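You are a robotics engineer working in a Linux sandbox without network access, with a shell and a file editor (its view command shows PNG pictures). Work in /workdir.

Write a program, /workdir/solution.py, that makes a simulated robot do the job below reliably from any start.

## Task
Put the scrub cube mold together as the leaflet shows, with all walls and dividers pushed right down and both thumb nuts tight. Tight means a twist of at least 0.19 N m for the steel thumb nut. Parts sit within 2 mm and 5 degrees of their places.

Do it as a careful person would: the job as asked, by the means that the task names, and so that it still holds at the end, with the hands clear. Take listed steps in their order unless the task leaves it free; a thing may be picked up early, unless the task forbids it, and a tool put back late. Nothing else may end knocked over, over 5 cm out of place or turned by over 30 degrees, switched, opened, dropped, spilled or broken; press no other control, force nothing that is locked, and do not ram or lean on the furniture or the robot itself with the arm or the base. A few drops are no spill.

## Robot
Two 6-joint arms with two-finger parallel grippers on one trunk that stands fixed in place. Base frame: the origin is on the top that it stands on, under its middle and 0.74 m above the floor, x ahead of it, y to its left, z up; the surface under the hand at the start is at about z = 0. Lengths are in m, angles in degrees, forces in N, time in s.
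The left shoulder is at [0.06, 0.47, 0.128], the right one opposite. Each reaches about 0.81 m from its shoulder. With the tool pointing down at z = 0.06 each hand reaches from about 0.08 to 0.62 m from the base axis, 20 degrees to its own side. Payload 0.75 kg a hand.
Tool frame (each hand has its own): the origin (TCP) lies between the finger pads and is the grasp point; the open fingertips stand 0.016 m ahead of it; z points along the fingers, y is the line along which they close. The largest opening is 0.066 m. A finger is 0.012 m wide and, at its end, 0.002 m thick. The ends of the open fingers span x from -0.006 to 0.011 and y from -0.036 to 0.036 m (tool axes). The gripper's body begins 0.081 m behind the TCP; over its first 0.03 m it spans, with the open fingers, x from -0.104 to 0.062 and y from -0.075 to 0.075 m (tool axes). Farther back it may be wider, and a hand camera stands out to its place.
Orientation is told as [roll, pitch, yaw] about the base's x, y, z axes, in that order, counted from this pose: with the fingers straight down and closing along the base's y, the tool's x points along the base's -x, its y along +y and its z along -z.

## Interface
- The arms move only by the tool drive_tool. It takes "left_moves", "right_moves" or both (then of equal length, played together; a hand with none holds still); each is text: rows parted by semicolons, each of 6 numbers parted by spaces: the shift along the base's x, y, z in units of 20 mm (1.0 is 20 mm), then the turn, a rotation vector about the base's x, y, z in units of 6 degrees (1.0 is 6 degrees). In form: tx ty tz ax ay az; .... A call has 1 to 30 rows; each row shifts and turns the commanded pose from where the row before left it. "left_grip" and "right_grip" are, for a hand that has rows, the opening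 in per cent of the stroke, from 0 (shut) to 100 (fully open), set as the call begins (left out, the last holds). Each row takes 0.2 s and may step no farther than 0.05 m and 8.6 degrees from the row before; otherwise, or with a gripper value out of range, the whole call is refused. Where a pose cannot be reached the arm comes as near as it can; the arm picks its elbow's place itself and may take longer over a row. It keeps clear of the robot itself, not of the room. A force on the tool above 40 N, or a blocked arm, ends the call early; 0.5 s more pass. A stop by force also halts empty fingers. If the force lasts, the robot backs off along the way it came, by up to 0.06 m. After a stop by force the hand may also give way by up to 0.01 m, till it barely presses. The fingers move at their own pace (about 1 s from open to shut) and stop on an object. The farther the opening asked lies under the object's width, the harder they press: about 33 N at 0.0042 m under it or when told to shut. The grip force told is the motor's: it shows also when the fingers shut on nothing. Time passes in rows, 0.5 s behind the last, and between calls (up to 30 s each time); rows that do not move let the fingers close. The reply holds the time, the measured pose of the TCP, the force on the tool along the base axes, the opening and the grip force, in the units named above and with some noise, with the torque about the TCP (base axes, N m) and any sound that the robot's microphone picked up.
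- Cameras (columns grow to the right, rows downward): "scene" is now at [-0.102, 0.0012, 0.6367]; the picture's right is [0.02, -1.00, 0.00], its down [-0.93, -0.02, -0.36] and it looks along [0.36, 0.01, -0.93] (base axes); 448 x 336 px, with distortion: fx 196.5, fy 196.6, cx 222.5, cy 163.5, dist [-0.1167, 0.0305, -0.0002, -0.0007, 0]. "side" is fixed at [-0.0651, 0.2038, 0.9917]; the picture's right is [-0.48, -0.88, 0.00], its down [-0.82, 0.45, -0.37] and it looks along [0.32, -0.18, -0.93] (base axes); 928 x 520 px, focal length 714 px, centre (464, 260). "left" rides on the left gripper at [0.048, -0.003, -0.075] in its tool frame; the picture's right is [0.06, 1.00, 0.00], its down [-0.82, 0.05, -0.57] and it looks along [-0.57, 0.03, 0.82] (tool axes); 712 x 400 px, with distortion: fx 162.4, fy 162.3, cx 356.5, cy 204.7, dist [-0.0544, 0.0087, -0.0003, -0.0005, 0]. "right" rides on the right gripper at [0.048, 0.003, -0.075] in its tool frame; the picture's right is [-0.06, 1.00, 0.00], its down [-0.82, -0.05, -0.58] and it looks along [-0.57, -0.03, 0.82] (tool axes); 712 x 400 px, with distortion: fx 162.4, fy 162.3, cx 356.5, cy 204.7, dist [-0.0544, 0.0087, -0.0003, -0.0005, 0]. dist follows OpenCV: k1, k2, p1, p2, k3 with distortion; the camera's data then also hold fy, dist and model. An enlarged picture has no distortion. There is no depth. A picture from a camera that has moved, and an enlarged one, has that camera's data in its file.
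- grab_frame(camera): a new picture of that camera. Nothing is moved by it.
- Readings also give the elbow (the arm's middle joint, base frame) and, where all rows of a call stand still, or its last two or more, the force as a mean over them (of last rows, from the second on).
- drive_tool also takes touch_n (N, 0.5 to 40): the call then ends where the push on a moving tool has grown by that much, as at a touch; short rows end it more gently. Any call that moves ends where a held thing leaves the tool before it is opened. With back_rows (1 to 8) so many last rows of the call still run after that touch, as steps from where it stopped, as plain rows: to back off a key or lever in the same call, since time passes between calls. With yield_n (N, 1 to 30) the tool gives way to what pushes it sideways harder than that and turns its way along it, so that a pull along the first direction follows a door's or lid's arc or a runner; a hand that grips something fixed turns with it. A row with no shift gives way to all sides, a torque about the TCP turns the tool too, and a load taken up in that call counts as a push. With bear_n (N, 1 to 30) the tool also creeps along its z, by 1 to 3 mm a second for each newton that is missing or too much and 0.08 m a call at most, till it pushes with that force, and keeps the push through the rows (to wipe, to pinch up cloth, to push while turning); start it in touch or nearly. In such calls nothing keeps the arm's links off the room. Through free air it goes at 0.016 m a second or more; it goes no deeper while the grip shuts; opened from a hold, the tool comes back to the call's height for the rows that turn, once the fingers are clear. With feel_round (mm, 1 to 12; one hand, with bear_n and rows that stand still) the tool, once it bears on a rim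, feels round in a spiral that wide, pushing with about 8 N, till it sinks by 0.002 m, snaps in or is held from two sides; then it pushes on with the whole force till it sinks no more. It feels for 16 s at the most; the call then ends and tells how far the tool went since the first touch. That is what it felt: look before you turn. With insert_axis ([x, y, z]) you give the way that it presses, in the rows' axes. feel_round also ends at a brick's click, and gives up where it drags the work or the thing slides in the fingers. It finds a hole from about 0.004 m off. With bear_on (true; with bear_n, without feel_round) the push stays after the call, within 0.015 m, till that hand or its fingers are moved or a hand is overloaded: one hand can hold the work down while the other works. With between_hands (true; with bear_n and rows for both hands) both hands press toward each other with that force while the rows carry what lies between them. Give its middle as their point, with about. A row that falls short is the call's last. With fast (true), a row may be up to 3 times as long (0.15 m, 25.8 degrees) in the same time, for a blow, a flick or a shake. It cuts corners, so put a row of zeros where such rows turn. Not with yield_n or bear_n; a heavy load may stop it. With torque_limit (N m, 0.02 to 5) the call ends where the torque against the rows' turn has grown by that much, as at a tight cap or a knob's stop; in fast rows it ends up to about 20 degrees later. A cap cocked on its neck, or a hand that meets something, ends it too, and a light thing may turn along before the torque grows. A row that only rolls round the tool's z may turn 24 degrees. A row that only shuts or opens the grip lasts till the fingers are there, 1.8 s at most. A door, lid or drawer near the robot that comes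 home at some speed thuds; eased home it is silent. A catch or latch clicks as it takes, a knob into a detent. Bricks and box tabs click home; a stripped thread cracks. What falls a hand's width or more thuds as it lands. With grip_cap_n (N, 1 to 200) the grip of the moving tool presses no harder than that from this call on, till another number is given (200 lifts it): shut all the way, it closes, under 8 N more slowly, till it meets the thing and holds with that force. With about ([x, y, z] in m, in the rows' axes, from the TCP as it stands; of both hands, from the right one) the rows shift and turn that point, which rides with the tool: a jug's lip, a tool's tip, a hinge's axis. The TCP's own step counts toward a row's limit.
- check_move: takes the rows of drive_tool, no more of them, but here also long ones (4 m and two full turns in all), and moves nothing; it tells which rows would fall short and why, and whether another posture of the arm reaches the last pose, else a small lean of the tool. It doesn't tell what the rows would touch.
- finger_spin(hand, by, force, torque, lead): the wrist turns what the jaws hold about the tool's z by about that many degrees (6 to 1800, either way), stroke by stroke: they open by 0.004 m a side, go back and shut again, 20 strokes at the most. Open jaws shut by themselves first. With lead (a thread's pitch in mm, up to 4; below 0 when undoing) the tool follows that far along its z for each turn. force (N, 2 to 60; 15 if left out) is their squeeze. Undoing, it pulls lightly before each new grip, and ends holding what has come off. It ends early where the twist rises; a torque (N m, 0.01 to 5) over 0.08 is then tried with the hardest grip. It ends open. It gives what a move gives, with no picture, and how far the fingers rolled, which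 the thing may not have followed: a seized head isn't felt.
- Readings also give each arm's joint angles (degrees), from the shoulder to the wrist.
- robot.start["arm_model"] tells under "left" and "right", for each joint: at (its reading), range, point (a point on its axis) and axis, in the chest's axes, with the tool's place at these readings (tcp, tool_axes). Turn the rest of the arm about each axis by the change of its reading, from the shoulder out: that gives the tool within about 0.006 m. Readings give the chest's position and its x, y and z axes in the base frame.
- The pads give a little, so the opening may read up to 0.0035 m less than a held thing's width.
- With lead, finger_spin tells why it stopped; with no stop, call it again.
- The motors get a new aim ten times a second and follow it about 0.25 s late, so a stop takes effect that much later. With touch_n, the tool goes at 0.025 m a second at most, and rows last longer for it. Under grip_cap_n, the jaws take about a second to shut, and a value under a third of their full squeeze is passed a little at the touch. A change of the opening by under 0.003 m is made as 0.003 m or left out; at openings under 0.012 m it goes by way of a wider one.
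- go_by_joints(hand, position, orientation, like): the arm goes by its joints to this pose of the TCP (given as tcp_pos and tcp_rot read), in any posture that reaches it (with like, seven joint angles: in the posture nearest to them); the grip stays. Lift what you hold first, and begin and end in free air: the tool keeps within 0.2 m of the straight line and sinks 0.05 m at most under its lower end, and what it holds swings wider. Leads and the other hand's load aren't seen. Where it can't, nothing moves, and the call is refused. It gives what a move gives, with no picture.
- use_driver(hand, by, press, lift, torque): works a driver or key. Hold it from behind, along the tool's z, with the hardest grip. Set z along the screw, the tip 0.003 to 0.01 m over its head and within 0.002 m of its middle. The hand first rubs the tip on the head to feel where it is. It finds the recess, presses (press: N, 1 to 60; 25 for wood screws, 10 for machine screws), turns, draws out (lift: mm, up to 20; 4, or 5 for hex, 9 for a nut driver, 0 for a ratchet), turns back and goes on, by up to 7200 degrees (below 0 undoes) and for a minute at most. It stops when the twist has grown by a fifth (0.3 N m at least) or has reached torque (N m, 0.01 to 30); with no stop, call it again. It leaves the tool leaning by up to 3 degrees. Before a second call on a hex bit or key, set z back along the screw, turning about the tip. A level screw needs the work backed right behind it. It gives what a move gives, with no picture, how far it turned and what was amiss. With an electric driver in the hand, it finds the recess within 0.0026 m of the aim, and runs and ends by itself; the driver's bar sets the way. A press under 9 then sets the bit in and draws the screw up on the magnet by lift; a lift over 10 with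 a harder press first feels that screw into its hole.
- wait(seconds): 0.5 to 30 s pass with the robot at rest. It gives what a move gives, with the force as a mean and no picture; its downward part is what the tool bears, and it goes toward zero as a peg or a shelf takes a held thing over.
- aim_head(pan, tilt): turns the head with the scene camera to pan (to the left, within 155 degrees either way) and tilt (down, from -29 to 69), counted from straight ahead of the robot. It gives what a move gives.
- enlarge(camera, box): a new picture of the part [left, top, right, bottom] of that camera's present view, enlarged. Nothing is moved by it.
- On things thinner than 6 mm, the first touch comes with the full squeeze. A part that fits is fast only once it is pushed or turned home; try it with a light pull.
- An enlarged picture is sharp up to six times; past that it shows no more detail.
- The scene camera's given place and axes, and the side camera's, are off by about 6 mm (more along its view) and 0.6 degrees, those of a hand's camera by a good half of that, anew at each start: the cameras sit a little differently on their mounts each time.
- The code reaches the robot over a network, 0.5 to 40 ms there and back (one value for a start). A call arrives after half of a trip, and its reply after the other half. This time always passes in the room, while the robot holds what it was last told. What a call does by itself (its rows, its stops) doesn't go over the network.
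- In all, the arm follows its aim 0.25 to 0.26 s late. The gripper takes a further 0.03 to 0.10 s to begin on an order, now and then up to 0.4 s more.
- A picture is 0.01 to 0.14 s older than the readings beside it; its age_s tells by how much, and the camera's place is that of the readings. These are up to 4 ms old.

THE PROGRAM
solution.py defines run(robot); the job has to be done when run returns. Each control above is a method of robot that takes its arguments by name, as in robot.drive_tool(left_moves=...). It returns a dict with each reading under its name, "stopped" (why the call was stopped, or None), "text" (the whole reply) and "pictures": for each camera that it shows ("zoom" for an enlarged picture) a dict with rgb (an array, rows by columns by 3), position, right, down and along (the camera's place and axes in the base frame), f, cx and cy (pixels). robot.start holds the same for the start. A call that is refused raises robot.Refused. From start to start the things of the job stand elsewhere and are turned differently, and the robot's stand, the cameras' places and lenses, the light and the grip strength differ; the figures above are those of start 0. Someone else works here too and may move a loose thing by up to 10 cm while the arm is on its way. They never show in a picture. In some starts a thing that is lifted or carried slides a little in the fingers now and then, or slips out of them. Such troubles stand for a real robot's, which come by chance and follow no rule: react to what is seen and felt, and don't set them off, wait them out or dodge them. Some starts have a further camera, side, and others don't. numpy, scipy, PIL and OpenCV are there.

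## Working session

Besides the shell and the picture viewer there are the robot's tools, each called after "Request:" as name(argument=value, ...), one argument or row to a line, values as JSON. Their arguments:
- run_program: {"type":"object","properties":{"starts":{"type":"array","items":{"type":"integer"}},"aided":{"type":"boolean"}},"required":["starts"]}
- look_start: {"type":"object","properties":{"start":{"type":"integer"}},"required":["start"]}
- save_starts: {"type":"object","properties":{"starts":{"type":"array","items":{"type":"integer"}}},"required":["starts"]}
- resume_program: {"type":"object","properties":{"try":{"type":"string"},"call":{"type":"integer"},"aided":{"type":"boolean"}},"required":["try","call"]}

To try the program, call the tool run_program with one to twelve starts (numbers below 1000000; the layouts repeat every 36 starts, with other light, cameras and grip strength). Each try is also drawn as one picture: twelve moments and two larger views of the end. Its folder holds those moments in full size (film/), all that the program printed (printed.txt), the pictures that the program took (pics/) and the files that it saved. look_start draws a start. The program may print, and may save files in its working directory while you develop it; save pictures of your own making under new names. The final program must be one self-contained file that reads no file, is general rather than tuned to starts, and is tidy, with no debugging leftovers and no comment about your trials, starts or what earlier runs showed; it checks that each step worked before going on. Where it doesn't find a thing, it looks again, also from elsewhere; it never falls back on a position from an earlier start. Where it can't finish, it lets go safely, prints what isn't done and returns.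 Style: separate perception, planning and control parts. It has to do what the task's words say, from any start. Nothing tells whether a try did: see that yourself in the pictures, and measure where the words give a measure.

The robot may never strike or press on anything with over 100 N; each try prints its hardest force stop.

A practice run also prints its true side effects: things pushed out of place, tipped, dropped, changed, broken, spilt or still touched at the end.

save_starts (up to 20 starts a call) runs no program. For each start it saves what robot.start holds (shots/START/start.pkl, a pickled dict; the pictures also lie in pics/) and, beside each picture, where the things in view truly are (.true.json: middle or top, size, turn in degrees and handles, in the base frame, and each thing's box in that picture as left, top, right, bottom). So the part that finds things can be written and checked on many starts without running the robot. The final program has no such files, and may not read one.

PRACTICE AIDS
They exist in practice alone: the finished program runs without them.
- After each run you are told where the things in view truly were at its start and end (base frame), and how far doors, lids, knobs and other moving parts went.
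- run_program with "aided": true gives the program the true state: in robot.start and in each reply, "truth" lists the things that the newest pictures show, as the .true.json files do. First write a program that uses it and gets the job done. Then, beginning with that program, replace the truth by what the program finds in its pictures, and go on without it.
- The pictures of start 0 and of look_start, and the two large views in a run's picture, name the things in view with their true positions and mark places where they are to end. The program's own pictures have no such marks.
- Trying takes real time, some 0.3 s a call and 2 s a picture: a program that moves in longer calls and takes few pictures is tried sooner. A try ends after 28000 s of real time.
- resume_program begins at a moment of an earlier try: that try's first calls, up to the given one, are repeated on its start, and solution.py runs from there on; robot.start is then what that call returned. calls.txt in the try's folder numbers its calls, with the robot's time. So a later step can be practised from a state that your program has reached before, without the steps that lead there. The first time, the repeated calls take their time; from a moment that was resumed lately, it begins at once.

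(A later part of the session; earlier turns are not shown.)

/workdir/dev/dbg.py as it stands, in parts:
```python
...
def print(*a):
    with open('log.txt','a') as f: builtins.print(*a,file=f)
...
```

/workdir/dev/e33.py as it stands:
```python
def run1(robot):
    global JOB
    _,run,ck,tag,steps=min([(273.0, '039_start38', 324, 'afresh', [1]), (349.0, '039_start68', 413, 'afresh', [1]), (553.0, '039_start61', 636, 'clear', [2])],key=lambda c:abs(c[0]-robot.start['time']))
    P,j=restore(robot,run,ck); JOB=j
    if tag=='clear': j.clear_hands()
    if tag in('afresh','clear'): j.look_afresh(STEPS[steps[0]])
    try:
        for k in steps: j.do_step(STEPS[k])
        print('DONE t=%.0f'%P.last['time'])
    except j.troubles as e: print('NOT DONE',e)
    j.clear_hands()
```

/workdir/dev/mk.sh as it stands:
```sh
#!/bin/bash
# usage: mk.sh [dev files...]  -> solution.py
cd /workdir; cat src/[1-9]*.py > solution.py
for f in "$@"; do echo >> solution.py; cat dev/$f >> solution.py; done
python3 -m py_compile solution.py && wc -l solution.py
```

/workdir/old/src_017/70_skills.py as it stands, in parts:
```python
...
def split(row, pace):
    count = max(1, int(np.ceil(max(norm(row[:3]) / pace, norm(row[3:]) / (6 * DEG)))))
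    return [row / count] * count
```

Request:
run_program(
  starts=[311,321,322,331,310,319,327,300,306,315,329,302],
  aided=false,
)

```text
start 311: the program ran to its end; ended at 802 s after 838 calls; force stops 0; side effects: none; picture: runs/050_start311/film.png
truly, at the start (base frame, m): long mold wall middle [0.382, 0.307, 0.029], turned -90.0 degrees; short mold wall middle [0.278, 0.283, 0.027], turned -81.0 degrees; long divider middle [0.341, -0.15, 0.031], turned -90.0 degrees; long mold wall middle [0.32, 0.307, 0.029], turned -90.0 degrees; short mold wall middle [0.12, 0.328, 0.011], turned -122.0 degrees; long divider middle [0.386, -0.15, 0.031], turned -90.0 degrees; short divider middle [0.208, -0.15, 0.031], turned -90.0 degrees; short divider middle [0.253, -0.15, 0.031], turned -90.0 degrees; short divider middle [0.296, -0.15, 0.031], turned -90.0 degrees; steel thumb nut middle [0.384, 0.04, 0.017], turned 0.0 degrees; steel thumb nut middle [0.394, 0.155, 0.017], turned 72.0 degrees; mold leaflet middle [0.52, 0.075, 0.133], turned -90.0 degrees; mold base middle [0.257, 0.075, 0.043], turned -90.0 degrees; mold parts board middle [0.287, 0.075, 0.011], turned -90.0 degrees
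truly, at the end (base frame, m): long mold wall middle [0.194, 0.076, 0.045], turned 91.0 degrees; short mold wall middle [0.256, 0.152, 0.047], turned 1.0 degrees; long divider middle [0.275, 0.077, 0.051], turned 91.0 degrees; long mold wall middle [0.32, 0.078, 0.045], turned -89.0 degrees; short mold wall middle [0.259, 0.002, 0.047], turned -179.0 degrees; long divider middle [0.24, 0.076, 0.051], turned -89.0 degrees; short divider middle [0.256, 0.112, 0.051], turned 1.0 degrees; short divider middle [0.257, 0.077, 0.051], turned 1.0 degrees; short divider middle [0.258, 0.042, 0.051], turned 1.0 degrees; steel thumb nut middle [0.323, 0.06, 0.073], turned -31.0 degrees; steel thumb nut middle [0.191, 0.093, 0.073], turned 124.0 degrees
Looking afresh: the long wall is not where it was.
The mold is put together: walls and dividers are right down and both nuts are tight.

start 321: the program ran to its end; ended at 714 s after 799 calls; force stops 1, the hardest at 47 N; side effects: none; picture: runs/050_start321/film.png
truly, at the start (base frame, m): long mold wall middle [0.432, 0.307, 0.029], turned -90.0 degrees; short mold wall middle [0.307, 0.307, 0.027], turned -90.0 degrees; long divider middle [0.391, -0.15, 0.031], turned -90.0 degrees; long mold wall middle [0.37, 0.307, 0.029], turned -90.0 degrees; short mold wall middle [0.183, 0.377, 0.006], turned 90.0 degrees; long divider middle [0.436, -0.15, 0.031], turned -90.0 degrees; short divider middle [0.258, -0.15, 0.031], turned -90.0 degrees; short divider middle [0.303, -0.15, 0.031], turned -90.0 degrees; short divider middle [0.346, -0.15, 0.031], turned -90.0 degrees; steel thumb nut middle [0.425, 0.043, 0.017], turned 88.0 degrees; steel thumb nut middle [0.434, 0.11, 0.017],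 turned 0.0 degrees; mold base middle [0.307, 0.075, 0.043], turned -90.0 degrees; mold parts board middle [0.337, 0.075, 0.011], turned -90.0 degrees; mold leaflet middle [0.57, 0.075, 0.133], turned -90.0 degrees
truly, at the end (base frame, m): long mold wall middle [0.243, 0.078, 0.045], turned 90.0 degrees; short mold wall middle [0.306, 0.152, 0.047], turned -1.0 degrees; long divider middle [0.288, 0.077, 0.051], turned -90.0 degrees; long mold wall middle [0.369, 0.077, 0.045], turned -90.0 degrees; short mold wall middle [0.305, 0.002, 0.047], turned 179.0 degrees; long divider middle [0.323, 0.077, 0.051], turned -90.0 degrees; short divider middle [0.306, 0.112, 0.051], turned -1.0 degrees; short divider middle [0.306, 0.077, 0.051], turned -1.0 degrees; short divider middle [0.305, 0.042, 0.051], turned 179.0 degrees; steel thumb nut middle [0.371, 0.059, 0.073], turned -13.0 degrees; steel thumb nut middle [0.24, 0.095, 0.073], turned -89.0 degrees
The mold is put together: walls and dividers are right down and both nuts are tight.

start 322: the program ran to its end; ended at 747 s after 845 calls; force stops 0; side effects: none; picture: runs/050_start322/film.png
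truly, at the start (base frame, m): long mold wall middle [0.382, 0.307, 0.029], turned -90.0 degrees; short mold wall middle [0.257, 0.307, 0.027], turned -90.0 degrees; long divider middle [0.341, -0.15, 0.031], turned -90.0 degrees; long mold wall middle [0.32, 0.307, 0.029], turned -90.0 degrees; short mold wall middle [0.119, 0.283, 0.006], turned -73.0 degrees; long divider middle [0.386, -0.15, 0.031], turned -90.0 degrees; short divider middle [0.208, -0.15, 0.031], turned -90.0 degrees; short divider middle [0.253, -0.15, 0.031], turned -90.0 degrees; short divider middle [0.296, -0.15, 0.031], turned -90.0 degrees; steel thumb nut middle [0.391, 0.065, 0.017], turned -153.0 degrees; steel thumb nut middle [0.384, 0.11, 0.017], turned 0.0 degrees; mold leaflet middle [0.524, 0.075, 0.133], turned -89.0 degrees; mold base middle [0.257, 0.075, 0.043], turned -90.0 degrees; mold parts board middle [0.287, 0.075, 0.011], turned -90.0 degrees
truly, at the end (base frame, m): long mold wall middle [0.194, 0.076, 0.045], turned 90.0 degrees; short mold wall middle [0.257, 0.15, 0.047], turned 0.0 degrees; long divider middle [0.275, 0.076, 0.051], turned 90.0 degrees; long mold wall middle [0.32, 0.076, 0.045], turned -90.0 degrees; short mold wall middle [0.258, 0.001, 0.047], turned -180.0 degrees; long divider middle [0.24, 0.075, 0.051], turned -90.0 degrees; short divider middle [0.257, 0.111, 0.051], turned 0.0 degrees; short divider middle [0.257, 0.075, 0.051], turned 0.0 degrees; short divider middle [0.257, 0.041, 0.051], turned 0.0 degrees; steel thumb nut middle [0.191, 0.093, 0.073], turned 72.0 degrees; steel thumb nut middle [0.323, 0.058, 0.073], turned 22.0 degrees
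The mold is put together: walls and dividers are right down and both nuts are tight.

start 331: the program ran to its end; ended at 683 s after 786 calls; force stops 0; side effects: none; picture: runs/050_start331/film.png
truly, at the start (base frame, m): long mold wall middle [0.432, 0.307, 0.029], turned -90.0 degrees; short mold wall middle [0.285, 0.286, 0.027], turned 77.0 degrees; long divider middle [0.391, -0.15, 0.031], turned -90.0 degrees; long mold wall middle [0.37, 0.307, 0.029], turned -90.0 degrees; short mold wall middle [0.18, 0.305, 0.024], turned 18.0 degrees; long divider middle [0.436, -0.15, 0.031], turned -90.0 degrees; short divider middle [0.258, -0.15, 0.031], turned -90.0 degrees; short divider middle [0.303, -0.15, 0.031], turned -90.0 degrees; short divider middle [0.346, -0.15, 0.031], turned -90.0 degrees; steel thumb nut middle [0.434, 0.04, 0.017], turned 0.0 degrees; steel thumb nut middle [0.434, 0.11, 0.017], turned 0.0 degrees; mold base middle [0.307, 0.075, 0.043], turned -90.0 degrees; mold parts board middle [0.337, 0.075, 0.011], turned -90.0 degrees; mold leaflet middle [0.57, 0.075, 0.133], turned -90.0 degrees
truly, at the end (base frame, m): long mold wall middle [0.243, 0.075, 0.045], turned 90.0 degrees; short mold wall middle [0.306, 0.15, 0.047], turned 1.0 degrees; long divider middle [0.289, 0.076, 0.051], turned -89.0 degrees; long mold wall middle [0.37, 0.077, 0.045], turned -89.0 degrees; short mold wall middle [0.307, 0.001, 0.047], turned -179.0 degrees; long divider middle [0.324, 0.076, 0.051], turned -89.0 degrees; short divider middle [0.306, 0.111, 0.051], turned 1.0 degrees; short divider middle [0.307, 0.076, 0.051], turned 1.0 degrees; short divider middle [0.307, 0.041, 0.051], turned -179.0 degrees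; steel thumb nut middle [0.24, 0.093, 0.073], turned 66.0 degrees; steel thumb nut middle [0.373, 0.059, 0.073], turned -24.0 degrees
The mold is put together: walls and dividers are right down and both nuts are tight.

start 310: the program ran to its end; ended at 698 s after 776 calls; force stops 0; side effects: none; picture: runs/050_start310/film.png
truly, at the start (base frame, m): long mold wall middle [0.382, 0.307, 0.029], turned -90.0 degrees; short mold wall middle [0.28, 0.27, 0.027], turned 99.0 degrees; long divider middle [0.341, -0.15, 0.031], turned -90.0 degrees; long mold wall middle [0.32, 0.307, 0.029], turned -90.0 degrees; short mold wall middle [0.12, 0.326, 0.023], turned 146.0 degrees; long divider middle [0.386, -0.15, 0.031], turned -90.0 degrees; short divider middle [0.208, -0.15, 0.031], turned -90.0 degrees; short divider middle [0.253, -0.15, 0.031], turned -90.0 degrees; short divider middle [0.296, -0.15, 0.031], turned -90.0 degrees; steel thumb nut middle [0.384, 0.04, 0.017], turned 0.0 degrees; steel thumb nut middle [0.384, 0.098, 0.017], turned -171.0 degrees; mold leaflet middle [0.527, 0.06, 0.133], turned -90.0 degrees; mold base middle [0.257, 0.075, 0.043], turned -90.0 degrees; mold parts board middle [0.287, 0.075, 0.011], turned -90.0 degrees
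truly, at the end (base frame, m): long mold wall middle [0.194, 0.074, 0.045], turned 90.0 degrees; short mold wall middle [0.258, -0.001, 0.047], turned -180.0 degrees; long divider middle [0.275, 0.074, 0.051], turned 90.0 degrees; long mold wall middle [0.321, 0.074, 0.045], turned -90.0 degrees; short mold wall middle [0.258, 0.149, 0.047], turned 0.0 degrees; long divider middle [0.24, 0.074, 0.051], turned -90.0 degrees; short divider middle [0.258, 0.109, 0.051], turned 0.0 degrees; short divider middle [0.258, 0.074, 0.051], turned 0.0 degrees; short divider middle [0.258, 0.039, 0.051], turned 0.0 degrees; steel thumb nut middle [0.323, 0.057, 0.073], turned -54.0 degrees; steel thumb nut middle [0.191, 0.091, 0.073], turned 31.0 degrees
The mold is put together: walls and dividers are right down and both nuts are tight.

start 319: the program ran to its end; ended at 661 s after 749 calls; force stops 0; side effects: none; picture: runs/050_start319/film.png
truly, at the start (base frame, m): long mold wall middle [0.432, 0.357, 0.029], turned -90.0 degrees; short mold wall middle [0.307, 0.357, 0.027], turned -90.0 degrees; long divider middle [0.391, -0.1, 0.031], turned -90.0 degrees; long mold wall middle [0.37, 0.357, 0.029], turned -90.0 degrees; short mold wall middle [0.211, 0.436, 0.027], turned 38.0 degrees; long divider middle [0.436, -0.1, 0.031], turned -90.0 degrees; short divider middle [0.258, -0.1, 0.031], turned -90.0 degrees; short divider middle [0.303, -0.1, 0.031], turned -90.0 degrees; short divider middle [0.346, -0.1, 0.031], turned -90.0 degrees; steel thumb nut middle [0.434, 0.09, 0.017], turned 0.0 degrees; steel thumb nut middle [0.434, 0.16, 0.017], turned 0.0 degrees; mold base middle [0.307, 0.125, 0.043], turned -90.0 degrees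; mold parts board middle [0.337, 0.125, 0.011], turned -90.0 degrees; mold leaflet middle [0.579, 0.124, 0.133], turned -89.0 degrees
truly, at the end (base frame, m): long mold wall middle [0.243, 0.127, 0.045], turned 90.0 degrees; short mold wall middle [0.306, 0.202, 0.047], turned 0.0 degrees; long divider middle [0.324, 0.127, 0.051], turned -90.0 degrees; long mold wall middle [0.369, 0.127, 0.045], turned -90.0 degrees; short mold wall middle [0.306, 0.052, 0.047], turned -180.0 degrees; long divider middle [0.289, 0.127, 0.051], turned -90.0 degrees; short divider middle [0.306, 0.092, 0.051], turned 0.0 degrees; short divider middle [0.306, 0.127, 0.051], turned 0.0 degrees; short divider middle [0.306, 0.162, 0.051], turned 0.0 degrees; steel thumb nut middle [0.24, 0.144, 0.073], turned -55.0 degrees; steel thumb nut middle [0.372, 0.109, 0.073], turned -59.0 degrees
The mold is put together: walls and dividers are right down and both nuts are tight.

start 327: the program ran to its end; ended at 690 s after 790 calls; force stops 0; side effects: none; picture: runs/050_start327/film.png
truly, at the start (base frame, m): long mold wall middle [0.382, 0.307, 0.029], turned -90.0 degrees; short mold wall middle [0.257, 0.307, 0.027], turned -90.0 degrees; long divider middle [0.341, -0.15, 0.031], turned -90.0 degrees; long mold wall middle [0.32, 0.307, 0.029], turned -90.0 degrees; short mold wall middle [0.175, 0.355, 0.027], turned 165.0 degrees; long divider middle [0.386, -0.15, 0.031], turned -90.0 degrees; short divider middle [0.208, -0.15, 0.031], turned -90.0 degrees; short divider middle [0.253, -0.15, 0.031], turned -90.0 degrees; short divider middle [0.296, -0.15, 0.031], turned -90.0 degrees; steel thumb nut middle [0.371, 0.084, 0.017],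 turned -108.0 degrees; steel thumb nut middle [0.388, 0.134, 0.017], turned -121.0 degrees; mold leaflet middle [0.526, 0.092, 0.133], turned -91.0 degrees; mold base middle [0.257, 0.075, 0.043], turned -90.0 degrees; mold parts board middle [0.287, 0.075, 0.011], turned -90.0 degrees
truly, at the end (base frame, m): long mold wall middle [0.192, 0.077, 0.045], turned 92.0 degrees; short mold wall middle [0.258, 0.005, 0.047], turned -178.0 degrees; long divider middle [0.237, 0.079, 0.051], turned 92.0 degrees; long mold wall middle [0.318, 0.082, 0.045], turned -88.0 degrees; short mold wall middle [0.252, 0.154, 0.047], turned 2.0 degrees; long divider middle [0.272, 0.08, 0.051], turned -88.0 degrees; short divider middle [0.254, 0.114, 0.051], turned 2.0 degrees; short divider middle [0.255, 0.079, 0.051], turned 2.0 degrees; short divider middle [0.256, 0.044, 0.051], turned 2.0 degrees; steel thumb nut middle [0.188, 0.095, 0.073], turned 81.0 degrees; steel thumb nut middle [0.321, 0.064, 0.073], turned 111.0 degrees
The mold is put together: walls and dividers are right down and both nuts are tight.

start 300: the program ran to its end; ended at 791 s after 864 calls; force stops 0; side effects: none; picture: runs/050_start300/film.png
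truly, at the start (base frame, m): long mold wall middle [0.382, 0.307, 0.029], turned -90.0 degrees; short mold wall middle [0.257, 0.307, 0.027], turned -90.0 degrees; long divider middle [0.341, -0.15, 0.031], turned -90.0 degrees; long mold wall middle [0.32, 0.307, 0.029], turned -90.0 degrees; short mold wall middle [0.191, 0.352, 0.027], turned 123.0 degrees; long divider middle [0.386, -0.15, 0.031], turned -90.0 degrees; short divider middle [0.208, -0.15, 0.031], turned -90.0 degrees; short divider middle [0.253, -0.15, 0.031], turned -90.0 degrees; short divider middle [0.296, -0.15, 0.031], turned -90.0 degrees; steel thumb nut middle [0.381, 0.032, 0.017], turned -87.0 degrees; steel thumb nut middle [0.384, 0.085, 0.017], turned -13.0 degrees; mold leaflet middle [0.52, 0.075, 0.133], turned -90.0 degrees; mold base middle [0.257, 0.075, 0.043], turned -90.0 degrees; mold parts board middle [0.287, 0.075, 0.011], turned -90.0 degrees
truly, at the end (base frame, m): long mold wall middle [0.191, 0.08, 0.045], turned 89.0 degrees; short mold wall middle [0.256, 0.153, 0.047], turned -1.0 degrees; long divider middle [0.237, 0.079, 0.051], turned -91.0 degrees; long mold wall middle [0.318, 0.078, 0.045], turned -91.0 degrees; short mold wall middle [0.253, 0.004, 0.047], turned 179.0 degrees; long divider middle [0.272, 0.078, 0.051], turned -91.0 degrees; short divider middle [0.255, 0.079, 0.051], turned -1.0 degrees; short divider middle [0.255, 0.114, 0.051], turned -1.0 degrees; short divider middle [0.254, 0.044, 0.051], turned -1.0 degrees; steel thumb nut middle [0.32, 0.06, 0.073], turned 3.0 degrees; steel thumb nut middle [0.189, 0.097, 0.073], turned 167.0 degrees
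Looking afresh: the thumb nut is not where it was.
The mold is put together: walls and dividers are right down and both nuts are tight.

start 306: the program ran to its end; ended at 740 s after 807 calls; force stops 0; side effects: none; picture: runs/050_start306/film.png
truly, at the start (base frame, m): long mold wall middle [0.382, 0.307, 0.029], turned -90.0 degrees; short mold wall middle [0.25, 0.257, 0.027], turned -105.0 degrees; long divider middle [0.341, -0.15, 0.031], turned -90.0 degrees; long mold wall middle [0.32, 0.307, 0.029], turned -90.0 degrees; short mold wall middle [0.116, 0.265, 0.023], turned -37.0 degrees; long divider middle [0.386, -0.15, 0.031], turned -90.0 degrees; short divider middle [0.208, -0.15, 0.031], turned -90.0 degrees; short divider middle [0.253, -0.15, 0.031], turned -90.0 degrees; short divider middle [0.296, -0.15, 0.031], turned -90.0 degrees; steel thumb nut middle [0.37, 0.045, 0.017], turned 3.0 degrees; steel thumb nut middle [0.384, 0.11, 0.017], turned 0.0 degrees; mold base middle [0.257, 0.075, 0.043], turned -90.0 degrees; mold parts board middle [0.287, 0.075, 0.011], turned -90.0 degrees; mold leaflet middle [0.527, 0.078, 0.133], turned -89.0 degrees
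truly, at the end (base frame, m): long mold wall middle [0.194, 0.074, 0.045], turned 90.0 degrees; short mold wall middle [0.257, 0.0, 0.047], turned -180.0 degrees; long divider middle [0.275, 0.075, 0.051], turned 90.0 degrees; long mold wall middle [0.32, 0.075, 0.045], turned -90.0 degrees; short mold wall middle [0.257, 0.149, 0.047], turned 0.0 degrees; long divider middle [0.24, 0.075, 0.051], turned -90.0 degrees; short divider middle [0.257, 0.075, 0.051], turned 0.0 degrees; short divider middle [0.257, 0.109, 0.051], turned 0.0 degrees; short divider middle [0.257, 0.04, 0.051], turned 0.0 degrees; steel thumb nut middle [0.191, 0.092, 0.073], turned -171.0 degrees; steel thumb nut middle [0.323, 0.058, 0.073], turned -164.0 degrees
The mold is put together: walls and dividers are right down and both nuts are tight.

start 315: the program ran to its end; ended at 676 s after 756 calls; force stops 0; side effects: none; picture: runs/050_start315/film.png
truly, at the start (base frame, m): long mold wall middle [0.432, 0.357, 0.029], turned -90.0 degrees; short mold wall middle [0.307, 0.357, 0.027], turned -90.0 degrees; long divider middle [0.391, -0.1, 0.031], turned -90.0 degrees; long mold wall middle [0.37, 0.357, 0.029], turned -90.0 degrees; short mold wall middle [0.198, 0.343, 0.027], turned 27.0 degrees; long divider middle [0.436, -0.1, 0.031], turned -90.0 degrees; short divider middle [0.258, -0.1, 0.031], turned -90.0 degrees; short divider middle [0.303, -0.1, 0.031], turned -90.0 degrees; short divider middle [0.346, -0.1, 0.031], turned -90.0 degrees; steel thumb nut middle [0.442, 0.156, 0.017], turned 82.0 degrees; steel thumb nut middle [0.443, 0.225, 0.017], turned 64.0 degrees; mold base middle [0.307, 0.125, 0.043], turned -90.0 degrees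; mold parts board middle [0.337, 0.125, 0.011], turned -90.0 degrees; mold leaflet middle [0.57, 0.125, 0.133], turned -90.0 degrees
truly, at the end (base frame, m): long mold wall middle [0.245, 0.124, 0.045], turned 90.0 degrees; short mold wall middle [0.307, 0.199, 0.047], turned 0.0 degrees; long divider middle [0.325, 0.124, 0.051], turned -89.0 degrees; long mold wall middle [0.371, 0.124, 0.045], turned -89.0 degrees; short mold wall middle [0.309, 0.049, 0.047], turned -180.0 degrees; long divider middle [0.29, 0.124, 0.051], turned -89.0 degrees; short divider middle [0.308, 0.124, 0.051], turned 0.0 degrees; short divider middle [0.308, 0.089, 0.051], turned 0.0 degrees; short divider middle [0.308, 0.159, 0.051], turned 0.0 degrees; steel thumb nut middle [0.373, 0.107, 0.073], turned 63.0 degrees; steel thumb nut middle [0.241, 0.142, 0.073], turned 7.0 degrees
The mold is put together: walls and dividers are right down and both nuts are tight.

start 329: the program ran to its end; ended at 675 s after 778 calls; force stops 0; side effects: none; picture: runs/050_start329/film.png
truly, at the start (base frame, m): long mold wall middle [0.432, 0.307, 0.029], turned -90.0 degrees; short mold wall middle [0.324, 0.292, 0.027], turned -99.0 degrees; long divider middle [0.391, -0.15, 0.031], turned -90.0 degrees; long mold wall middle [0.37, 0.307, 0.029], turned -90.0 degrees; short mold wall middle [0.163, 0.326, 0.023], turned -166.0 degrees; long divider middle [0.436, -0.15, 0.031], turned -90.0 degrees; short divider middle [0.258, -0.15, 0.031], turned -90.0 degrees; short divider middle [0.303, -0.15, 0.031], turned -90.0 degrees; short divider middle [0.346, -0.15, 0.031], turned -90.0 degrees; steel thumb nut middle [0.427, 0.023, 0.017], turned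 21.0 degrees; steel thumb nut middle [0.433, 0.088, 0.017], turned -124.0 degrees; mold base middle [0.307, 0.075, 0.043], turned -90.0 degrees; mold parts board middle [0.337, 0.075, 0.011], turned -90.0 degrees; mold leaflet middle [0.581, 0.092, 0.133], turned -91.0 degrees
truly, at the end (base frame, m): long mold wall middle [0.243, 0.076, 0.045], turned 89.0 degrees; short mold wall middle [0.306, 0.001, 0.047], turned 180.0 degrees; long divider middle [0.324, 0.076, 0.051], turned -91.0 degrees; long mold wall middle [0.369, 0.075, 0.045], turned -91.0 degrees; short mold wall middle [0.307, 0.151, 0.047], turned -1.0 degrees; long divider middle [0.289, 0.076, 0.051], turned -91.0 degrees; short divider middle [0.307, 0.076, 0.051], turned -1.0 degrees; short divider middle [0.307, 0.111, 0.051], turned -1.0 degrees; short divider middle [0.306, 0.041, 0.051], turned -1.0 degrees; steel thumb nut middle [0.372, 0.058, 0.073], turned -61.0 degrees; steel thumb nut middle [0.24, 0.094, 0.073], turned 121.0 degrees
The mold is put together: walls and dividers are right down and both nuts are tight.

start 302: the program ran to its end; ended at 841 s after 910 calls; force stops 0; side effects: none; picture: runs/050_start302/film.png
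truly, at the start (base frame, m): long mold wall middle [0.382, 0.307, 0.029], turned -90.0 degrees; short mold wall middle [0.257, 0.307, 0.027], turned -90.0 degrees; long divider middle [0.341, -0.15, 0.031], turned -90.0 degrees; long mold wall middle [0.32, 0.307, 0.029], turned -90.0 degrees; short mold wall middle [0.164, 0.302, 0.027], turned -134.0 degrees; long divider middle [0.386, -0.15, 0.031], turned -90.0 degrees; short divider middle [0.208, -0.15, 0.031], turned -90.0 degrees; short divider middle [0.253, -0.15, 0.031], turned -90.0 degrees; short divider middle [0.296, -0.15, 0.031], turned -90.0 degrees; steel thumb nut middle [0.389, 0.053, 0.017], turned -167.0 degrees; steel thumb nut middle [0.397, 0.118, 0.017], turned 93.0 degrees; mold leaflet middle [0.528, 0.049, 0.133], turned -91.0 degrees; mold base middle [0.257, 0.075, 0.043], turned -90.0 degrees; mold parts board middle [0.287, 0.075, 0.011], turned -90.0 degrees
truly, at the end (base frame, m): long mold wall middle [0.32, 0.075, 0.045], turned -90.0 degrees; short mold wall middle [0.258, 0.0, 0.047], turned -180.0 degrees; long divider middle [0.275, 0.074, 0.051], turned 90.0 degrees; long mold wall middle [0.194, 0.074, 0.045], turned 90.0 degrees; short mold wall middle [0.257, 0.149, 0.047], turned 0.0 degrees; long divider middle [0.24, 0.074, 0.051], turned -90.0 degrees; short divider middle [0.257, 0.109, 0.051], turned 0.0 degrees; short divider middle [0.258, 0.074, 0.051], turned 0.0 degrees; short divider middle [0.257, 0.039, 0.051], turned 0.0 degrees; steel thumb nut middle [0.323, 0.057, 0.073], turned 126.0 degrees; steel thumb nut middle [0.191, 0.092, 0.073], turned -68.0 degrees
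Looking afresh: stopped in row 4 (left hand): the held thing left the tool; the commanded pose is now the measured one.
Looking afresh: the thumb nut is not where it was.
The mold is put together: walls and dividers are right down and both nuts are tight.
```

```bash
cd /workdir && cat dev/sum.py | head -50; cat dev/sh.py | head -40; ls runs/050_start321; head -5 runs/050_start321/calls.txt | cut -c1-400; grep -n -i -E "stopp|force" runs/050_start321/calls.txt | cut -c1-300 | head -20
```

```text
import sys,glob,re
for f in sorted(glob.glob('/workdir/runs/%s*/log.txt'%sys.argv[1]),key=lambda f:int(f.split('start')[1].split('/')[0])):
    out=[]; n=0; ck=0
    def flush():
        global n
        if n: out.append(str(n))
        n=0
    for l in open(f):
        w=l.split()
        if not w: continue
        if l.startswith('== check'): ck=w[2]
        if w[0]=='lowe': n+=1
        if w[0]=='MOVE': flush(); out.append('| '+w[1][0].upper()+w[2][0]+w[3][0]+('*' if 'OFFER' in l else '')+(':'+w[-1] if w[-1] not in('0','-0') else ''))
        if w[0]=='TIGHT': flush(); out.append('T'+l.split(']')[0].split()[-1][1:])
        if w[0]=='STOP' and 'torque grew' not in l: out.append('<STOP %s %s>'%(w[1],l.split(':',1)[-1].strip()[:30]))
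        if w[0]=='SOUND' and 'None' not in l and '[]' not in l: out.append('<'+l.strip()[:50]+'>')
        if w[0] in('Looking','Trying','NOT','CRASH','Stopped,','DROP'): flush(); out.append('\n    @%s '%ck+l.strip()[:90])
        if w[0]=='DONE': flush(); out.append(l.strip())
    print(f.split('/')[3][9:],' '.join(out))
# sh.py run:mNNN | run:cNNN ... -> /tmp/a.png
exec(open('/workdir/dev/lib.py').read())
ims=[]
for a in sys.argv[1:]:
    if ':' in a: run,a=a.split(':'); run=run.replace('_','_start')
    f=glob.glob('/workdir/runs/%s/m%03d_*'%(run,int(a[1:])))[0] if a[0]=='m' else (lambda z:z[max(c for c in z if c<=int(a[1:]))])(zooms(run))
    ims.append(np.array(Image.open(f).convert('RGB')))
sheet(ims)
calls.txt
film
film.png
pics
printed.txt
solution.py
1 2.8 s go_by_joints
2 3.5 s drive_tool
3 5.9 s go_by_joints
4 6.6 s drive_tool
5 7.7 s aim_head
```

View /workdir/runs/050_start302/film.png

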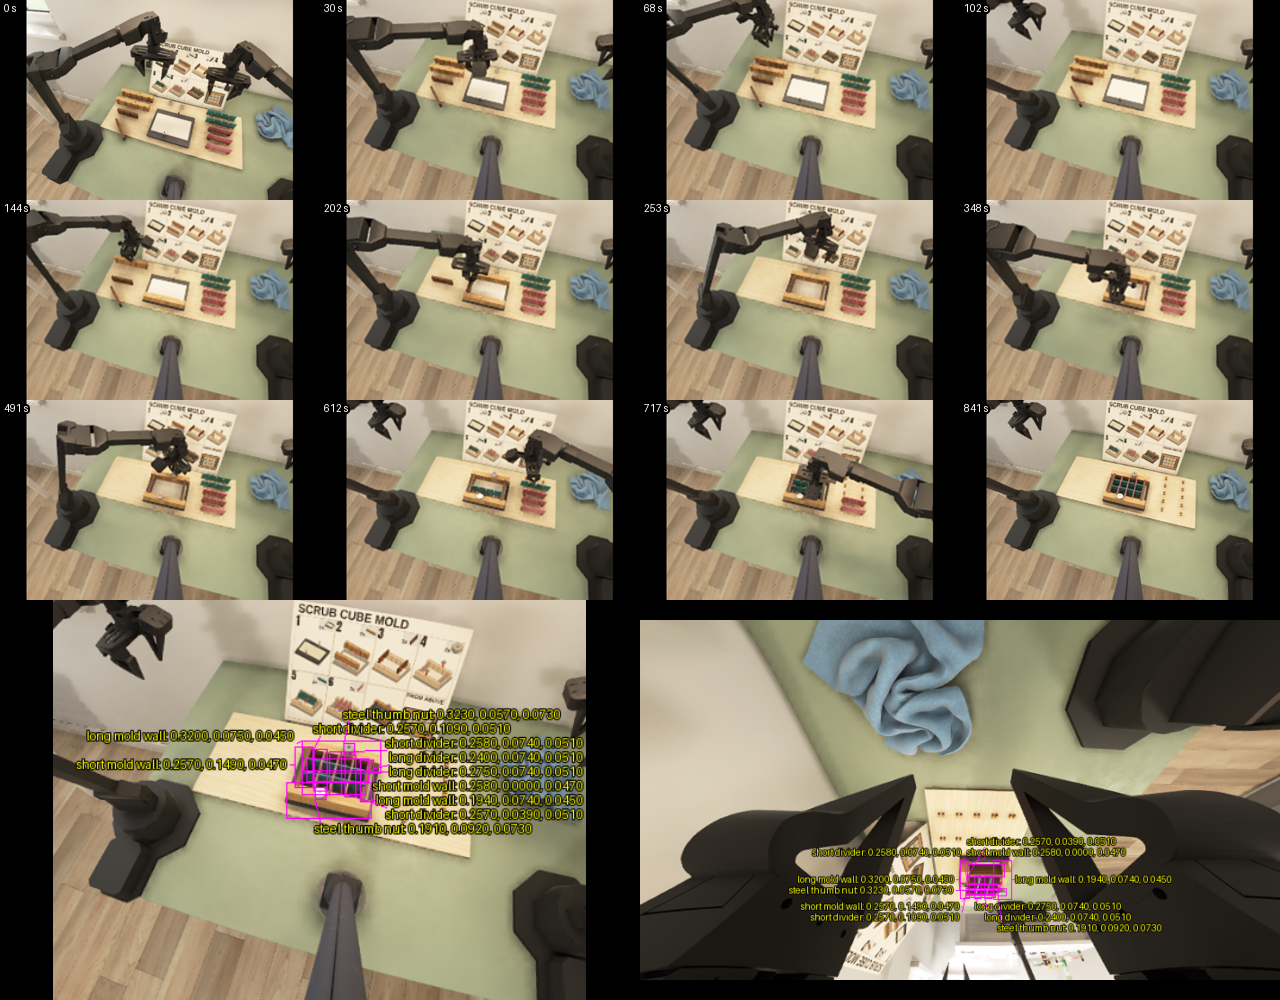

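```bash
cd /workdir; grep -v -E "^[0-9]+ [0-9.]+ s (drive_tool|enlarge|go_by_joints|aim_head|grab_frame)$" runs/050_start321/calls.txt | head; python - <<'E'
for r in ('321','331'):
    L=[l.split() for l in open(f'runs/050_start{r}/calls.txt')]
    s='';t0=0
    for w in L:
        t=float(w[1]); c={'drive_tool':'d','enlarge':'e','go_by_joints':'J'}.get(w[3],'?')
        s+= f' [{w[0]}@{t:.0f} J{t-t0:.1f}]' if c=='J' else c
        t0=t
    print(r,s,'\n')
E
ls runs/050_start321/pics | head -5; ls runs/050_start321/pics | wc -l; cat dev/res.sh; cat dev/dbg.py | head -120
```

```text
321  [1@3 J2.8]d [3@6 J2.4]d??eeeeeeeeeeeeeeeeeeeeeeeeeeeee [36@17 J2.2]de [39@19 J1.0]de [42@22 J2.0]de [45@24 J1.7]de [48@29 J3.8]de [51@32 J2.0]d [53@35 J2.0]de [56@37 J1.1]de [59@40 J1.9]de [62@42 J1.7]de [65@47 J3.7]de [68@50 J2.2]d [70@55 J4.4]dedededddedededddededddedededdedddedddddeee [114@90 J2.1]dedededddedededdddeddedededdedddddeee [152@119 J3.4]dedededddedeeedeeedddddeeedeeedeeedeeedddddeee [199@154 J2.9]dedededededed [213@162 J0.7]ddedde [220@173 J1.8]dedededededdd [234@185 J2.5]ddddedeeedeeeddddddddddeeedeeedeeedeeeddddeeedddddeee [288@224 J3.5]d [290@228 J3.9]dedededddedededdddeddeddeddddddeddddddedddddddeddddddeddddddedddddddedddd [364@333 J0.8]ddeddddddedddeee [381@345 J2.1]dededededededddedddededddddeddeddeddddddddeddddddeddddddedddddddddeddddddedddddddddedddddd [472@463 J0.7]ddeddddddedddeee [489@476 J3.4]d [491@480 J3.3]dededededddedeeedeeeddddddeeedeeedeeedeeedeeeddeeedddddeee [550@519 J2.3]dedededddedeeedeeeddddddddeeedeeedeeedeeedeeeddeeedddddeee [609@559 J2.8]dededededddeddeeedeeeddddddddddeeedddddeeedeeedeeedddeeedddddeee [674@611 J3.0]d [676@616 J4.0]dedededddeddeeedeeeddddddeeeddeeedeeedeeeddeeedddddeee [731@662 J4.4]dedededddeddeeedeeeddddddddeeedeeeddeeedeeedeeedeeeddeeedddddeeedd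 [798@714 J2.5]d 

331  [1@3 J2.7]d [3@6 J2.4]d??eeeeeeeeeeeeeeeeeeeeeeeeeeeee [36@17 J2.3]de [39@19 J1.1]de [42@22 J2.0]de [45@24 J1.6]de [48@29 J3.8]de [51@32 J2.1]d [53@35 J2.1]de [56@37 J1.2]de [59@40 J2.0]de [62@42 J1.6]de [65@47 J3.7]de [68@50 J2.2]d [70@55 J4.5]dedededddedededddedddddededededdedddedddddeee [116@93 J3.3]dedededddedededdddededdededededddedddedddddeee [163@128 J3.2]dededededddedeeedeeedddddddeeedeeedeeedeeeddeeedddddeee [219@167 J2.9]dededededddedeeedeeeddddeeedeeedeeedeeedddddeeedddddeee [275@209 J2.6]dededededddededededddddeddddeddeddddddedddddddddeddddddeddddddedddddddedddddddddedddddd [363@318 J0.8]ddedddddedddeee [379@330 J2.2]dedededddeddedededdeddeddedddddddeddddddeddddddeddddddeddddddedddddddedddd [454@430 J0.8]ddeddddddedddeee [471@444 J3.3]d [473@448 J3.3]dedededddedeeedeeedddddeeedeeedeeedeeedeeeddeeedddddeee [529@485 J2.2]dedededddedeeedeeeddddddeeedeeedeeedeeedeeeddeeedddddeee [586@525 J2.8]dedededddeddeeedeeedddddddeeeddddeeeddeeedeeeddeeedddddeee [645@573 J2.9]d [647@578 J4.0]dedededededddeddeeedeeedddddeeedeeedddeeedeeedeeeddddeeedddddeee [712@628 J4.3]dededededededddeddeeedeeedddddddeeedeeedddddeeedeeedeeeddddeeedddddeeedd [785@683 J2.4]d 

000_left.json
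000_left.png
000_right.json
000_right.png
000_scene.json
668
#!/bin/bash
# res.sh run:ck:laststep ...  -> solution.py that resumes any of these checkpoints
cd /workdir; python3 - "$@" <<'P'
import sys
C=[]
for a in sys.argv[1:]:
    run,ck,last=a.split(':'); run=run.replace('_','_start')
    l=[l for l in open(f'/workdir/runs/{run}/log.txt') if l.startswith('== checkpoint %s '%ck)][-1]
    C.append((float(l.split('t=')[-1]),run,int(ck),l.split()[3],[int(c) for c in last]))
open('/workdir/dev/e33.py','w').write('''def run1(robot):
    global JOB
    _,run,ck,tag,steps=min(%r,key=lambda c:abs(c[0]-robot.start['time']))
    P,j=restore(robot,run,ck); JOB=j
    if tag=='clear': j.clear_hands()
    if tag in('afresh','clear'): j.look_afresh(STEPS[steps[0]])
    try:
        for k in steps: j.do_step(STEPS[k])
        print('DONE t=%%.0f'%%P.last['time'])
    except j.troubles as e: print('NOT DONE',e)
    j.clear_hands()
'''%C)
P
dev/mk.sh dbg.py drop.py e33.py
import pickle, time
np.set_printoptions(precision=2, suppress=True, linewidth=200)
SH={'long mold wall':LONG_WALL,'short mold wall':SHORT_WALL,'long divider':LONG_DIVIDER,'short divider':SHORT_DIVIDER,'steel thumb nut':NUT,'mold base':BASE,'mold parts board':BOARD}
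def fs(s): return '[%s | %s]'%(' '.join('%5.2f'%v for v in s[:3]/MM),' '.join('%5.2f'%v for v in s[3:]/DEG))
def draw(p,scale=1):
    im=np.clip(p.view.image,0,255).astype(np.uint8)
    im=cv2.resize(im,None,fx=scale,fy=scale,interpolation=cv2.INTER_CUBIC)
    ag=(p.weights*np.exp(-.5*(p.offsets/1.2)**2)).max(1) if len(p.points) else []
    for uv,a in zip(p.pixels,ag):
        cv2.circle(im,tuple(int(round(v*16)) for v in (uv+.5)*scale-.5),18,(0,255,0) if a>.4 else (0,90,255) if a>.15 else (255,0,0),-1,cv2.LINE_AA,4)
    return im
_n=[0]
def dump(m,tag):
    for p in m.probes:
        _n[0]+=1; cv2.imwrite('m%03d_%s.jpg'%(_n[0],tag),draw(p)[...,::-1],[cv2.IMWRITE_JPEG_QUALITY,92])
    return _n[0]
class Proxy:
    def __init__(s,robot,n=0): s.__dict__.update(r=robot,n=n,start=robot.start,last=robot.start,truth=robot.start.get('truth'))
    def __getattr__(s,k):
        if k.startswith('__') or k=='r': raise AttributeError(k)
        f=getattr(s.r,k)
        if k=='Refused': return f
        def g(**a):
            s.n+=1; r=f(**a)
            if 'left_tcp_pos' in r: s.last=r
            if r.get('truth'): s.truth=r['truth']
            for key in r:
                if 'sound' in key or 'hear' in key or 'micro' in key: print('   SOUND',s.n,key,r[key])
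            if r.get('stopped'): print('   STOP',s.n,k,r['stopped'])
            return r
        return g
_G=globals()
class _Pk(pickle.Pickler):
    def persistent_id(s,o):
        if type(o) is Proxy: return 'robot'
        if isinstance(o,type) and _G.get(o.__name__) is o: return o.__name__
        if isinstance(o,Shape):
            for k,v in _G.items():
                if v is o: return k
        if isinstance(o,type) and o.__name__=='Refused': return 'Refused'
        if isinstance(o,Step): return 'STEPS[%d]'%STEPS.index(o)
def checkpoint(P,state,tag):
    with open('ck_%d.pkl'%P.n,'wb') as f: _Pk(f).dump(state)
    print('== checkpoint',P.n,tag,'t=%.0f'%P.last['time'])
def restore(robot,run,n):
    P=Proxy(robot,n)
    class U(pickle.Unpickler):
        def persistent_load(s,k): return P if k=='robot' else robot.Refused if k=='Refused' else eval(k,_G)
    return P,U(open('/workdir/runs/%s/ck_%d.pkl'%(run,n),'rb')).load()
import builtins
def print(*a):
    with open('log.txt','a') as f: builtins.print(*a,file=f)
import sys,os,traceback
_me=match_edges; _M=[]; _last={'hold':(0,0),'mold':(0,0)}; JOB=None
def match_edges(*a,**k):
    m=_me(*a,**k); _M.append((m,m.bodies[0].pose)); del _M[:-40]; return m
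def _watch(tag):
    f=_G['measure_'+tag]
    def g(*a,**k):
        _M.clear(); ok=f(*a,**k); m=max(_M,key=lambda x:x[0].support)[0]; c=_last[tag+'n']=_last.get(tag+'n',0)+1
        d=step_between(_M[0][1],m.bodies[0].pose); big=norm(d[:3])>.002 or norm(d[3:])>1.5*DEG
        _last[tag]=(dump(m,tag) if (tag=='part' or m.support<0.85 or big or c%6==0) else 0,m.support); _last[tag+'v']=len(m.probes)
        if not ok or big or m.support<0.8: print('  #%d'%_last[tag][0],tag,'' if ok else 'FAILED',fs(d),' '.join('%.2f'%x[0].support for x in _M),m.count)
        return ok
    _G['measure_'+tag]=g
for _t in ('hold','mold','part'): _watch(_t)
def _wrap(cls,name,before=None,after=None):
    f=getattr(cls,name)
    def g(s,*a,**k):
        if before: before(s,*a)
        r=f(s,*a,**k)
        if after: after(s,r)
        return r
    setattr(cls,name,g)
_iow=is_other_way_round
def is_other_way_round(*a):
    _M.clear(); r=_iow(*a); print('  way',r,' '.join('%.2f'%x[0].support for x in _M)); return r
def _true(P,part):
    T=[t for t in P.truth or [] if SH.get(t['name']) is part.shape]
    if not T: return ''
    t=min(T,key=lambda t:norm(t['centre']-part.centre)); z=part.corners()[:,2]
    return 'T %s %s'%(((t['centre']-part.centre)/MM).round(1),((t['foot_top_z']-np.r_[z.min(),z.max()])/MM).round(1))+' foot %.0f'%(t['foot_top_z'][0]/MM)
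def _say(s,r):
    a=s.arm; fr=sys._getframe(2); L=fr.f_locals
    print('   ',fr.f_code.co_name[:4],L.get('stalls',' '),fs(s.offset()),'c%d'%a.robot.n,'F%.0f,%.0f,%.1f'%tuple(a.force),'#%d %.2f'%_last['hold'],'v%d'%_last.get('holdv',0),'#%d %.2f'%_last['mold'],_true(s.arm.robot,s.part))
def _base(s): return 'base %s %.1f'%(s.kit.base.centre/MM,heading(s.kit.base.pose[:3,0])/DEG)
def _where(p): return '%s yaw %.0f roll %.0f pitch %.0f'%((p.centre/MM).round(),heading(p.pose[:3,0])/DEG,np.arctan2(-p.pose[2,1],p.pose[2,2])/DEG,np.arcsin(p.pose[2,0])/DEG)
def _move(j,mv):
    print('MOVE',mv.step.shape.name,mv.arm.side,'[stand up]' if mv.seat is None else ((j.kit.base.pose@mv.seat)[:2,3]/MM).round(),'from',_where(mv.part),'OFFER' if mv.offer else '','cost %.1f'%mv.cost,'lean %.0f'%np.degrees(np.arcsin(mv.grip[2,0])))
_nm=next_move
def next_move(arms,kit,step):
    if JOB: checkpoint(arms[0].robot,JOB,step.shape.name)
    return _nm(arms,kit,step)
_EX=[]
_wrap(Survey,'examine',after=lambda s,r:_EX.append(r))
_fp=Survey.find_parts
def _fp2(s,kit,shape,count,*a):
    _EX.clear(); n=s.robot.n; _fp(s,kit,shape,count,*a); print('SURVEY',shape.name,count,'c%d..%d'%(n,s.robot.n),'rest',' '.join('%.2f'%v for v in sorted((m.support for m in _EX if m.found not in kit.loose),reverse=True)[:5]))
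    for m in _EX:
        if m.found in kit.loose: print('  FOUND #%d %.2f'%(dump(m,'survey'),m.support),_where(m.found),_true(s.robot,m.found))
    if a[0] or sum(p.shape is shape for p in kit.loose)<count: print('  TRUE',[(t['centre'],t['yaw'],t['tilt']) for t in s.robot.truth or [] if SH.get(t['name']) is shape])
Survey.find_parts=_fp2
_wrap(Job,'make',before=_move)
_wrap(Job,'look_afresh',before=lambda j,st:checkpoint(j.survey.robot,j,'afresh'))
_wrap(Job,'clear_hands',before=lambda j:checkpoint(j.survey.robot,j,'clear'))
_wrap(Job,'hand_over',before=lambda j,*a:checkpoint(j.survey.robot,j,'handover'),after=lambda j,r:print('  handed'))
_wrap(Job,'calibrate',after=lambda j,r:print('CAL',[(len(a.calibration.sightings),a.cast,fs(step_between(a.told_mount,a.mount))) for a in j.arms]))
_wrap(Fitter,'look',after=_say)
_wrap(Fitter,'lower',before=lambda s:(print('  hold',fs(step_between(inverse(s.move.grip),s.arm.hold)),'w',s.arm.opening,'stretch %.3f'%s.arm.stretch(s.arm.hand),np.degrees(s.arm.joints).round()),checkpoint(s.arm.robot,JOB,'lower')),after=lambda s,r:print('  lowered t=%.0f'%s.arm.robot.last['time']))
_wrap(NutFitter,'fasten',before=lambda s:checkpoint(s.arm.robot,JOB,'tighten'),after=lambda s,r:print('  TIGHT',s.arm.torque,_base(s)))
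_wrap(NutFitter,'nut_height',after=lambda s,r:print('      hand',(s.arm.hand[:3,3]-s.part.centre)/MM,s.arm.hand[:2,2]/DEG,_base(s)))
def _placed(kit,part,seat):
    if JOB and JOB.handlers: s=JOB.handlers[0]; print('  SEATED #%d %.2f'%_last['part'],'v%d'%_last['partv'],fs(s.offset()),s.end_heights()/MM,_true(s.arm.robot,part))
_wrap(Kit,'place',before=_placed)
def finish(job):
    try:
        for step in STEPS: job.do_step(step)
        print('DONE t=%.0f'%job.survey.robot.last['time'])
    except job.troubles as e: print('NOT DONE',e,job.missing())
    for a in job.arms: job.park(a)
```

```bash
cd /workdir && cmp solution.py old/solution_050.py && python dev/sh.py 050_321:c205 c207 c209 c211 c216 c219 && cat > solution.py <<'E'
def run(robot):
    s = robot.start
    print(s.get("stopped"), {k: s[k] for k in s if k.startswith(("left_", "right_")) and "joint" not in k and "elbow" not in k})
E
```

```text
(no output)
```

Request:
resume_program(
  try="050_start321",
  call=212,
)

```text
start 321: the program ran to its end; ended at 162 s after 0 calls; force stops 1, the hardest at 47 N; side effects: mould board is still touched; mould end1 is still touched; picture: runs/051_start321/film.png
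truly, at the start (base frame, m): long mold wall middle [0.432, 0.307, 0.029], turned -90.0 degrees; short mold wall middle [0.307, 0.307, 0.027], turned -90.0 degrees; long divider middle [0.391, -0.15, 0.031], turned -90.0 degrees; long mold wall middle [0.37, 0.307, 0.029], turned -90.0 degrees; short mold wall middle [0.183, 0.377, 0.006], turned 90.0 degrees; long divider middle [0.436, -0.15, 0.031], turned -90.0 degrees; short divider middle [0.258, -0.15, 0.031], turned -90.0 degrees; short divider middle [0.303, -0.15, 0.031], turned -90.0 degrees; short divider middle [0.346, -0.15, 0.031], turned -90.0 degrees; steel thumb nut middle [0.425, 0.043, 0.017], turned 88.0 degrees; steel thumb nut middle [0.434, 0.11, 0.017], turned 0.0 degrees; mold base middle [0.307, 0.075, 0.043], turned -90.0 degrees; mold parts board middle [0.337, 0.075, 0.011], turned -90.0 degrees; mold leaflet middle [0.57, 0.075, 0.133], turned -90.0 degrees
truly, at the end (base frame, m): long mold wall middle [0.244, 0.075, 0.045], turned 90.0 degrees; short mold wall middle [0.307, 0.149, 0.047], turned 0.0 degrees; long divider middle [0.391, -0.15, 0.031], turned -90.0 degrees; long mold wall middle [0.371, 0.075, 0.045], turned -91.0 degrees; short mold wall middle [0.184, 0.377, 0.006], turned 90.0 degrees; long divider middle [0.436, -0.15, 0.031], turned -90.0 degrees; short divider middle [0.258, -0.15, 0.031], turned -90.0 degrees; short divider middle [0.303, -0.15, 0.031], turned -90.0 degrees; short divider middle [0.346, -0.15, 0.031], turned -90.0 degrees; steel thumb nut middle [0.425, 0.043, 0.017], turned 88.0 degrees; steel thumb nut middle [0.434, 0.11, 0.017], turned 0.0 degrees; mold base middle [0.307, 0.075, 0.043], turned -90.0 degrees; mold parts board middle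 [0.337, 0.075, 0.011], turned -90.0 degrees
stopped in row 1 (left hand): the force on the tool passed its limit at 47 N (the readings are from after the stop); the commanded pose is now the measured one {'left_tcp_pos': [0.1805, 0.3337, 0.0254], 'left_tcp_rot': [-1.0, -2.0, -89.2], 'left_ft_force': [-1.2, 0.2, 3.7], 'left_mean force': [-4.59, 7.97, 30.25], 'left_ft_torque': [0.05, -0.44, -0.04], 'left_width': 0.0349, 'left_grasp_force': 32.9, 'right_tcp_pos': [0.3506, -0.3878, 0.2209], 'right_tcp_rot': [-1.7, 3.3, 99.8], 'right_ft_force': [0.9, 0.6, -0.5], 'right_mean force': [0.27, 0.36, -0.08], 'right_ft_torque': [0.01, -0.06, 0.0], 'right_width': 0.0659, 'right_grasp_force': 0.1}
```

Request:
resume_program(
  try="050_start321",
  call=210,
)

```text
start 321: the program ran to its end; ended at 161 s after 0 calls; force stops 0; side effects: mould board is still touched; picture: runs/052_start321/film.png
truly, at the start (base frame, m): long mold wall middle [0.432, 0.307, 0.029], turned -90.0 degrees; short mold wall middle [0.307, 0.307, 0.027], turned -90.0 degrees; long divider middle [0.391, -0.15, 0.031], turned -90.0 degrees; long mold wall middle [0.37, 0.307, 0.029], turned -90.0 degrees; short mold wall middle [0.183, 0.377, 0.006], turned 90.0 degrees; long divider middle [0.436, -0.15, 0.031], turned -90.0 degrees; short divider middle [0.258, -0.15, 0.031], turned -90.0 degrees; short divider middle [0.303, -0.15, 0.031], turned -90.0 degrees; short divider middle [0.346, -0.15, 0.031], turned -90.0 degrees; steel thumb nut middle [0.425, 0.043, 0.017], turned 88.0 degrees; steel thumb nut middle [0.434, 0.11, 0.017], turned 0.0 degrees; mold base middle [0.307, 0.075, 0.043], turned -90.0 degrees; mold parts board middle [0.337, 0.075, 0.011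], turned -90.0 degrees; mold leaflet middle [0.57, 0.075, 0.133], turned -90.0 degrees
truly, at the end (base frame, m): long mold wall middle [0.244, 0.075, 0.045], turned 90.0 degrees; short mold wall middle [0.307, 0.149, 0.047], turned 0.0 degrees; long divider middle [0.391, -0.15, 0.031], turned -90.0 degrees; long mold wall middle [0.371, 0.075, 0.045], turned -91.0 degrees; short mold wall middle [0.183, 0.377, 0.006], turned 90.0 degrees; long divider middle [0.436, -0.15, 0.031], turned -90.0 degrees; short divider middle [0.258, -0.15, 0.031], turned -90.0 degrees; short divider middle [0.303, -0.15, 0.031], turned -90.0 degrees; short divider middle [0.346, -0.15, 0.031], turned -90.0 degrees; steel thumb nut middle [0.425, 0.043, 0.017], turned 88.0 degrees; steel thumb nut middle [0.434, 0.11, 0.017], turned 0.0 degrees; mold base middle [0.307, 0.075, 0.043], turned -90.0 degrees; mold parts board middle [0.337, 0.075, 0.011], turned -90.0 degrees
None {'left_tcp_pos': [0.1786, 0.3337, 0.0253], 'left_tcp_rot': [-1.5, -1.8, -88.3], 'left_ft_force': [-6.0, 7.9, 35.1], 'left_ft_torque': [0.54, -0.41, 0.19], 'left_width': 0.0483, 'left_grasp_force': 0.1, 'right_tcp_pos': [0.3505, -0.3877, 0.2209], 'right_tcp_rot': [-1.7, 3.3, 99.8], 'right_ft_force': [0.2, -0.1, 0.3], 'right_ft_torque': [0.03, 0.02, -0.01], 'right_width': 0.0659, 'right_grasp_force': 0.0}
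```

```bash
cd /workdir && cp old/solution_050.py solution.py && md5sum solution.py runs/050_start321/solution.py
```

```text
b1c7f310a62bf18a0314273ff2b8b9a4  solution.py
b1c7f310a62bf18a0314273ff2b8b9a4  runs/050_start321/solution.py
```

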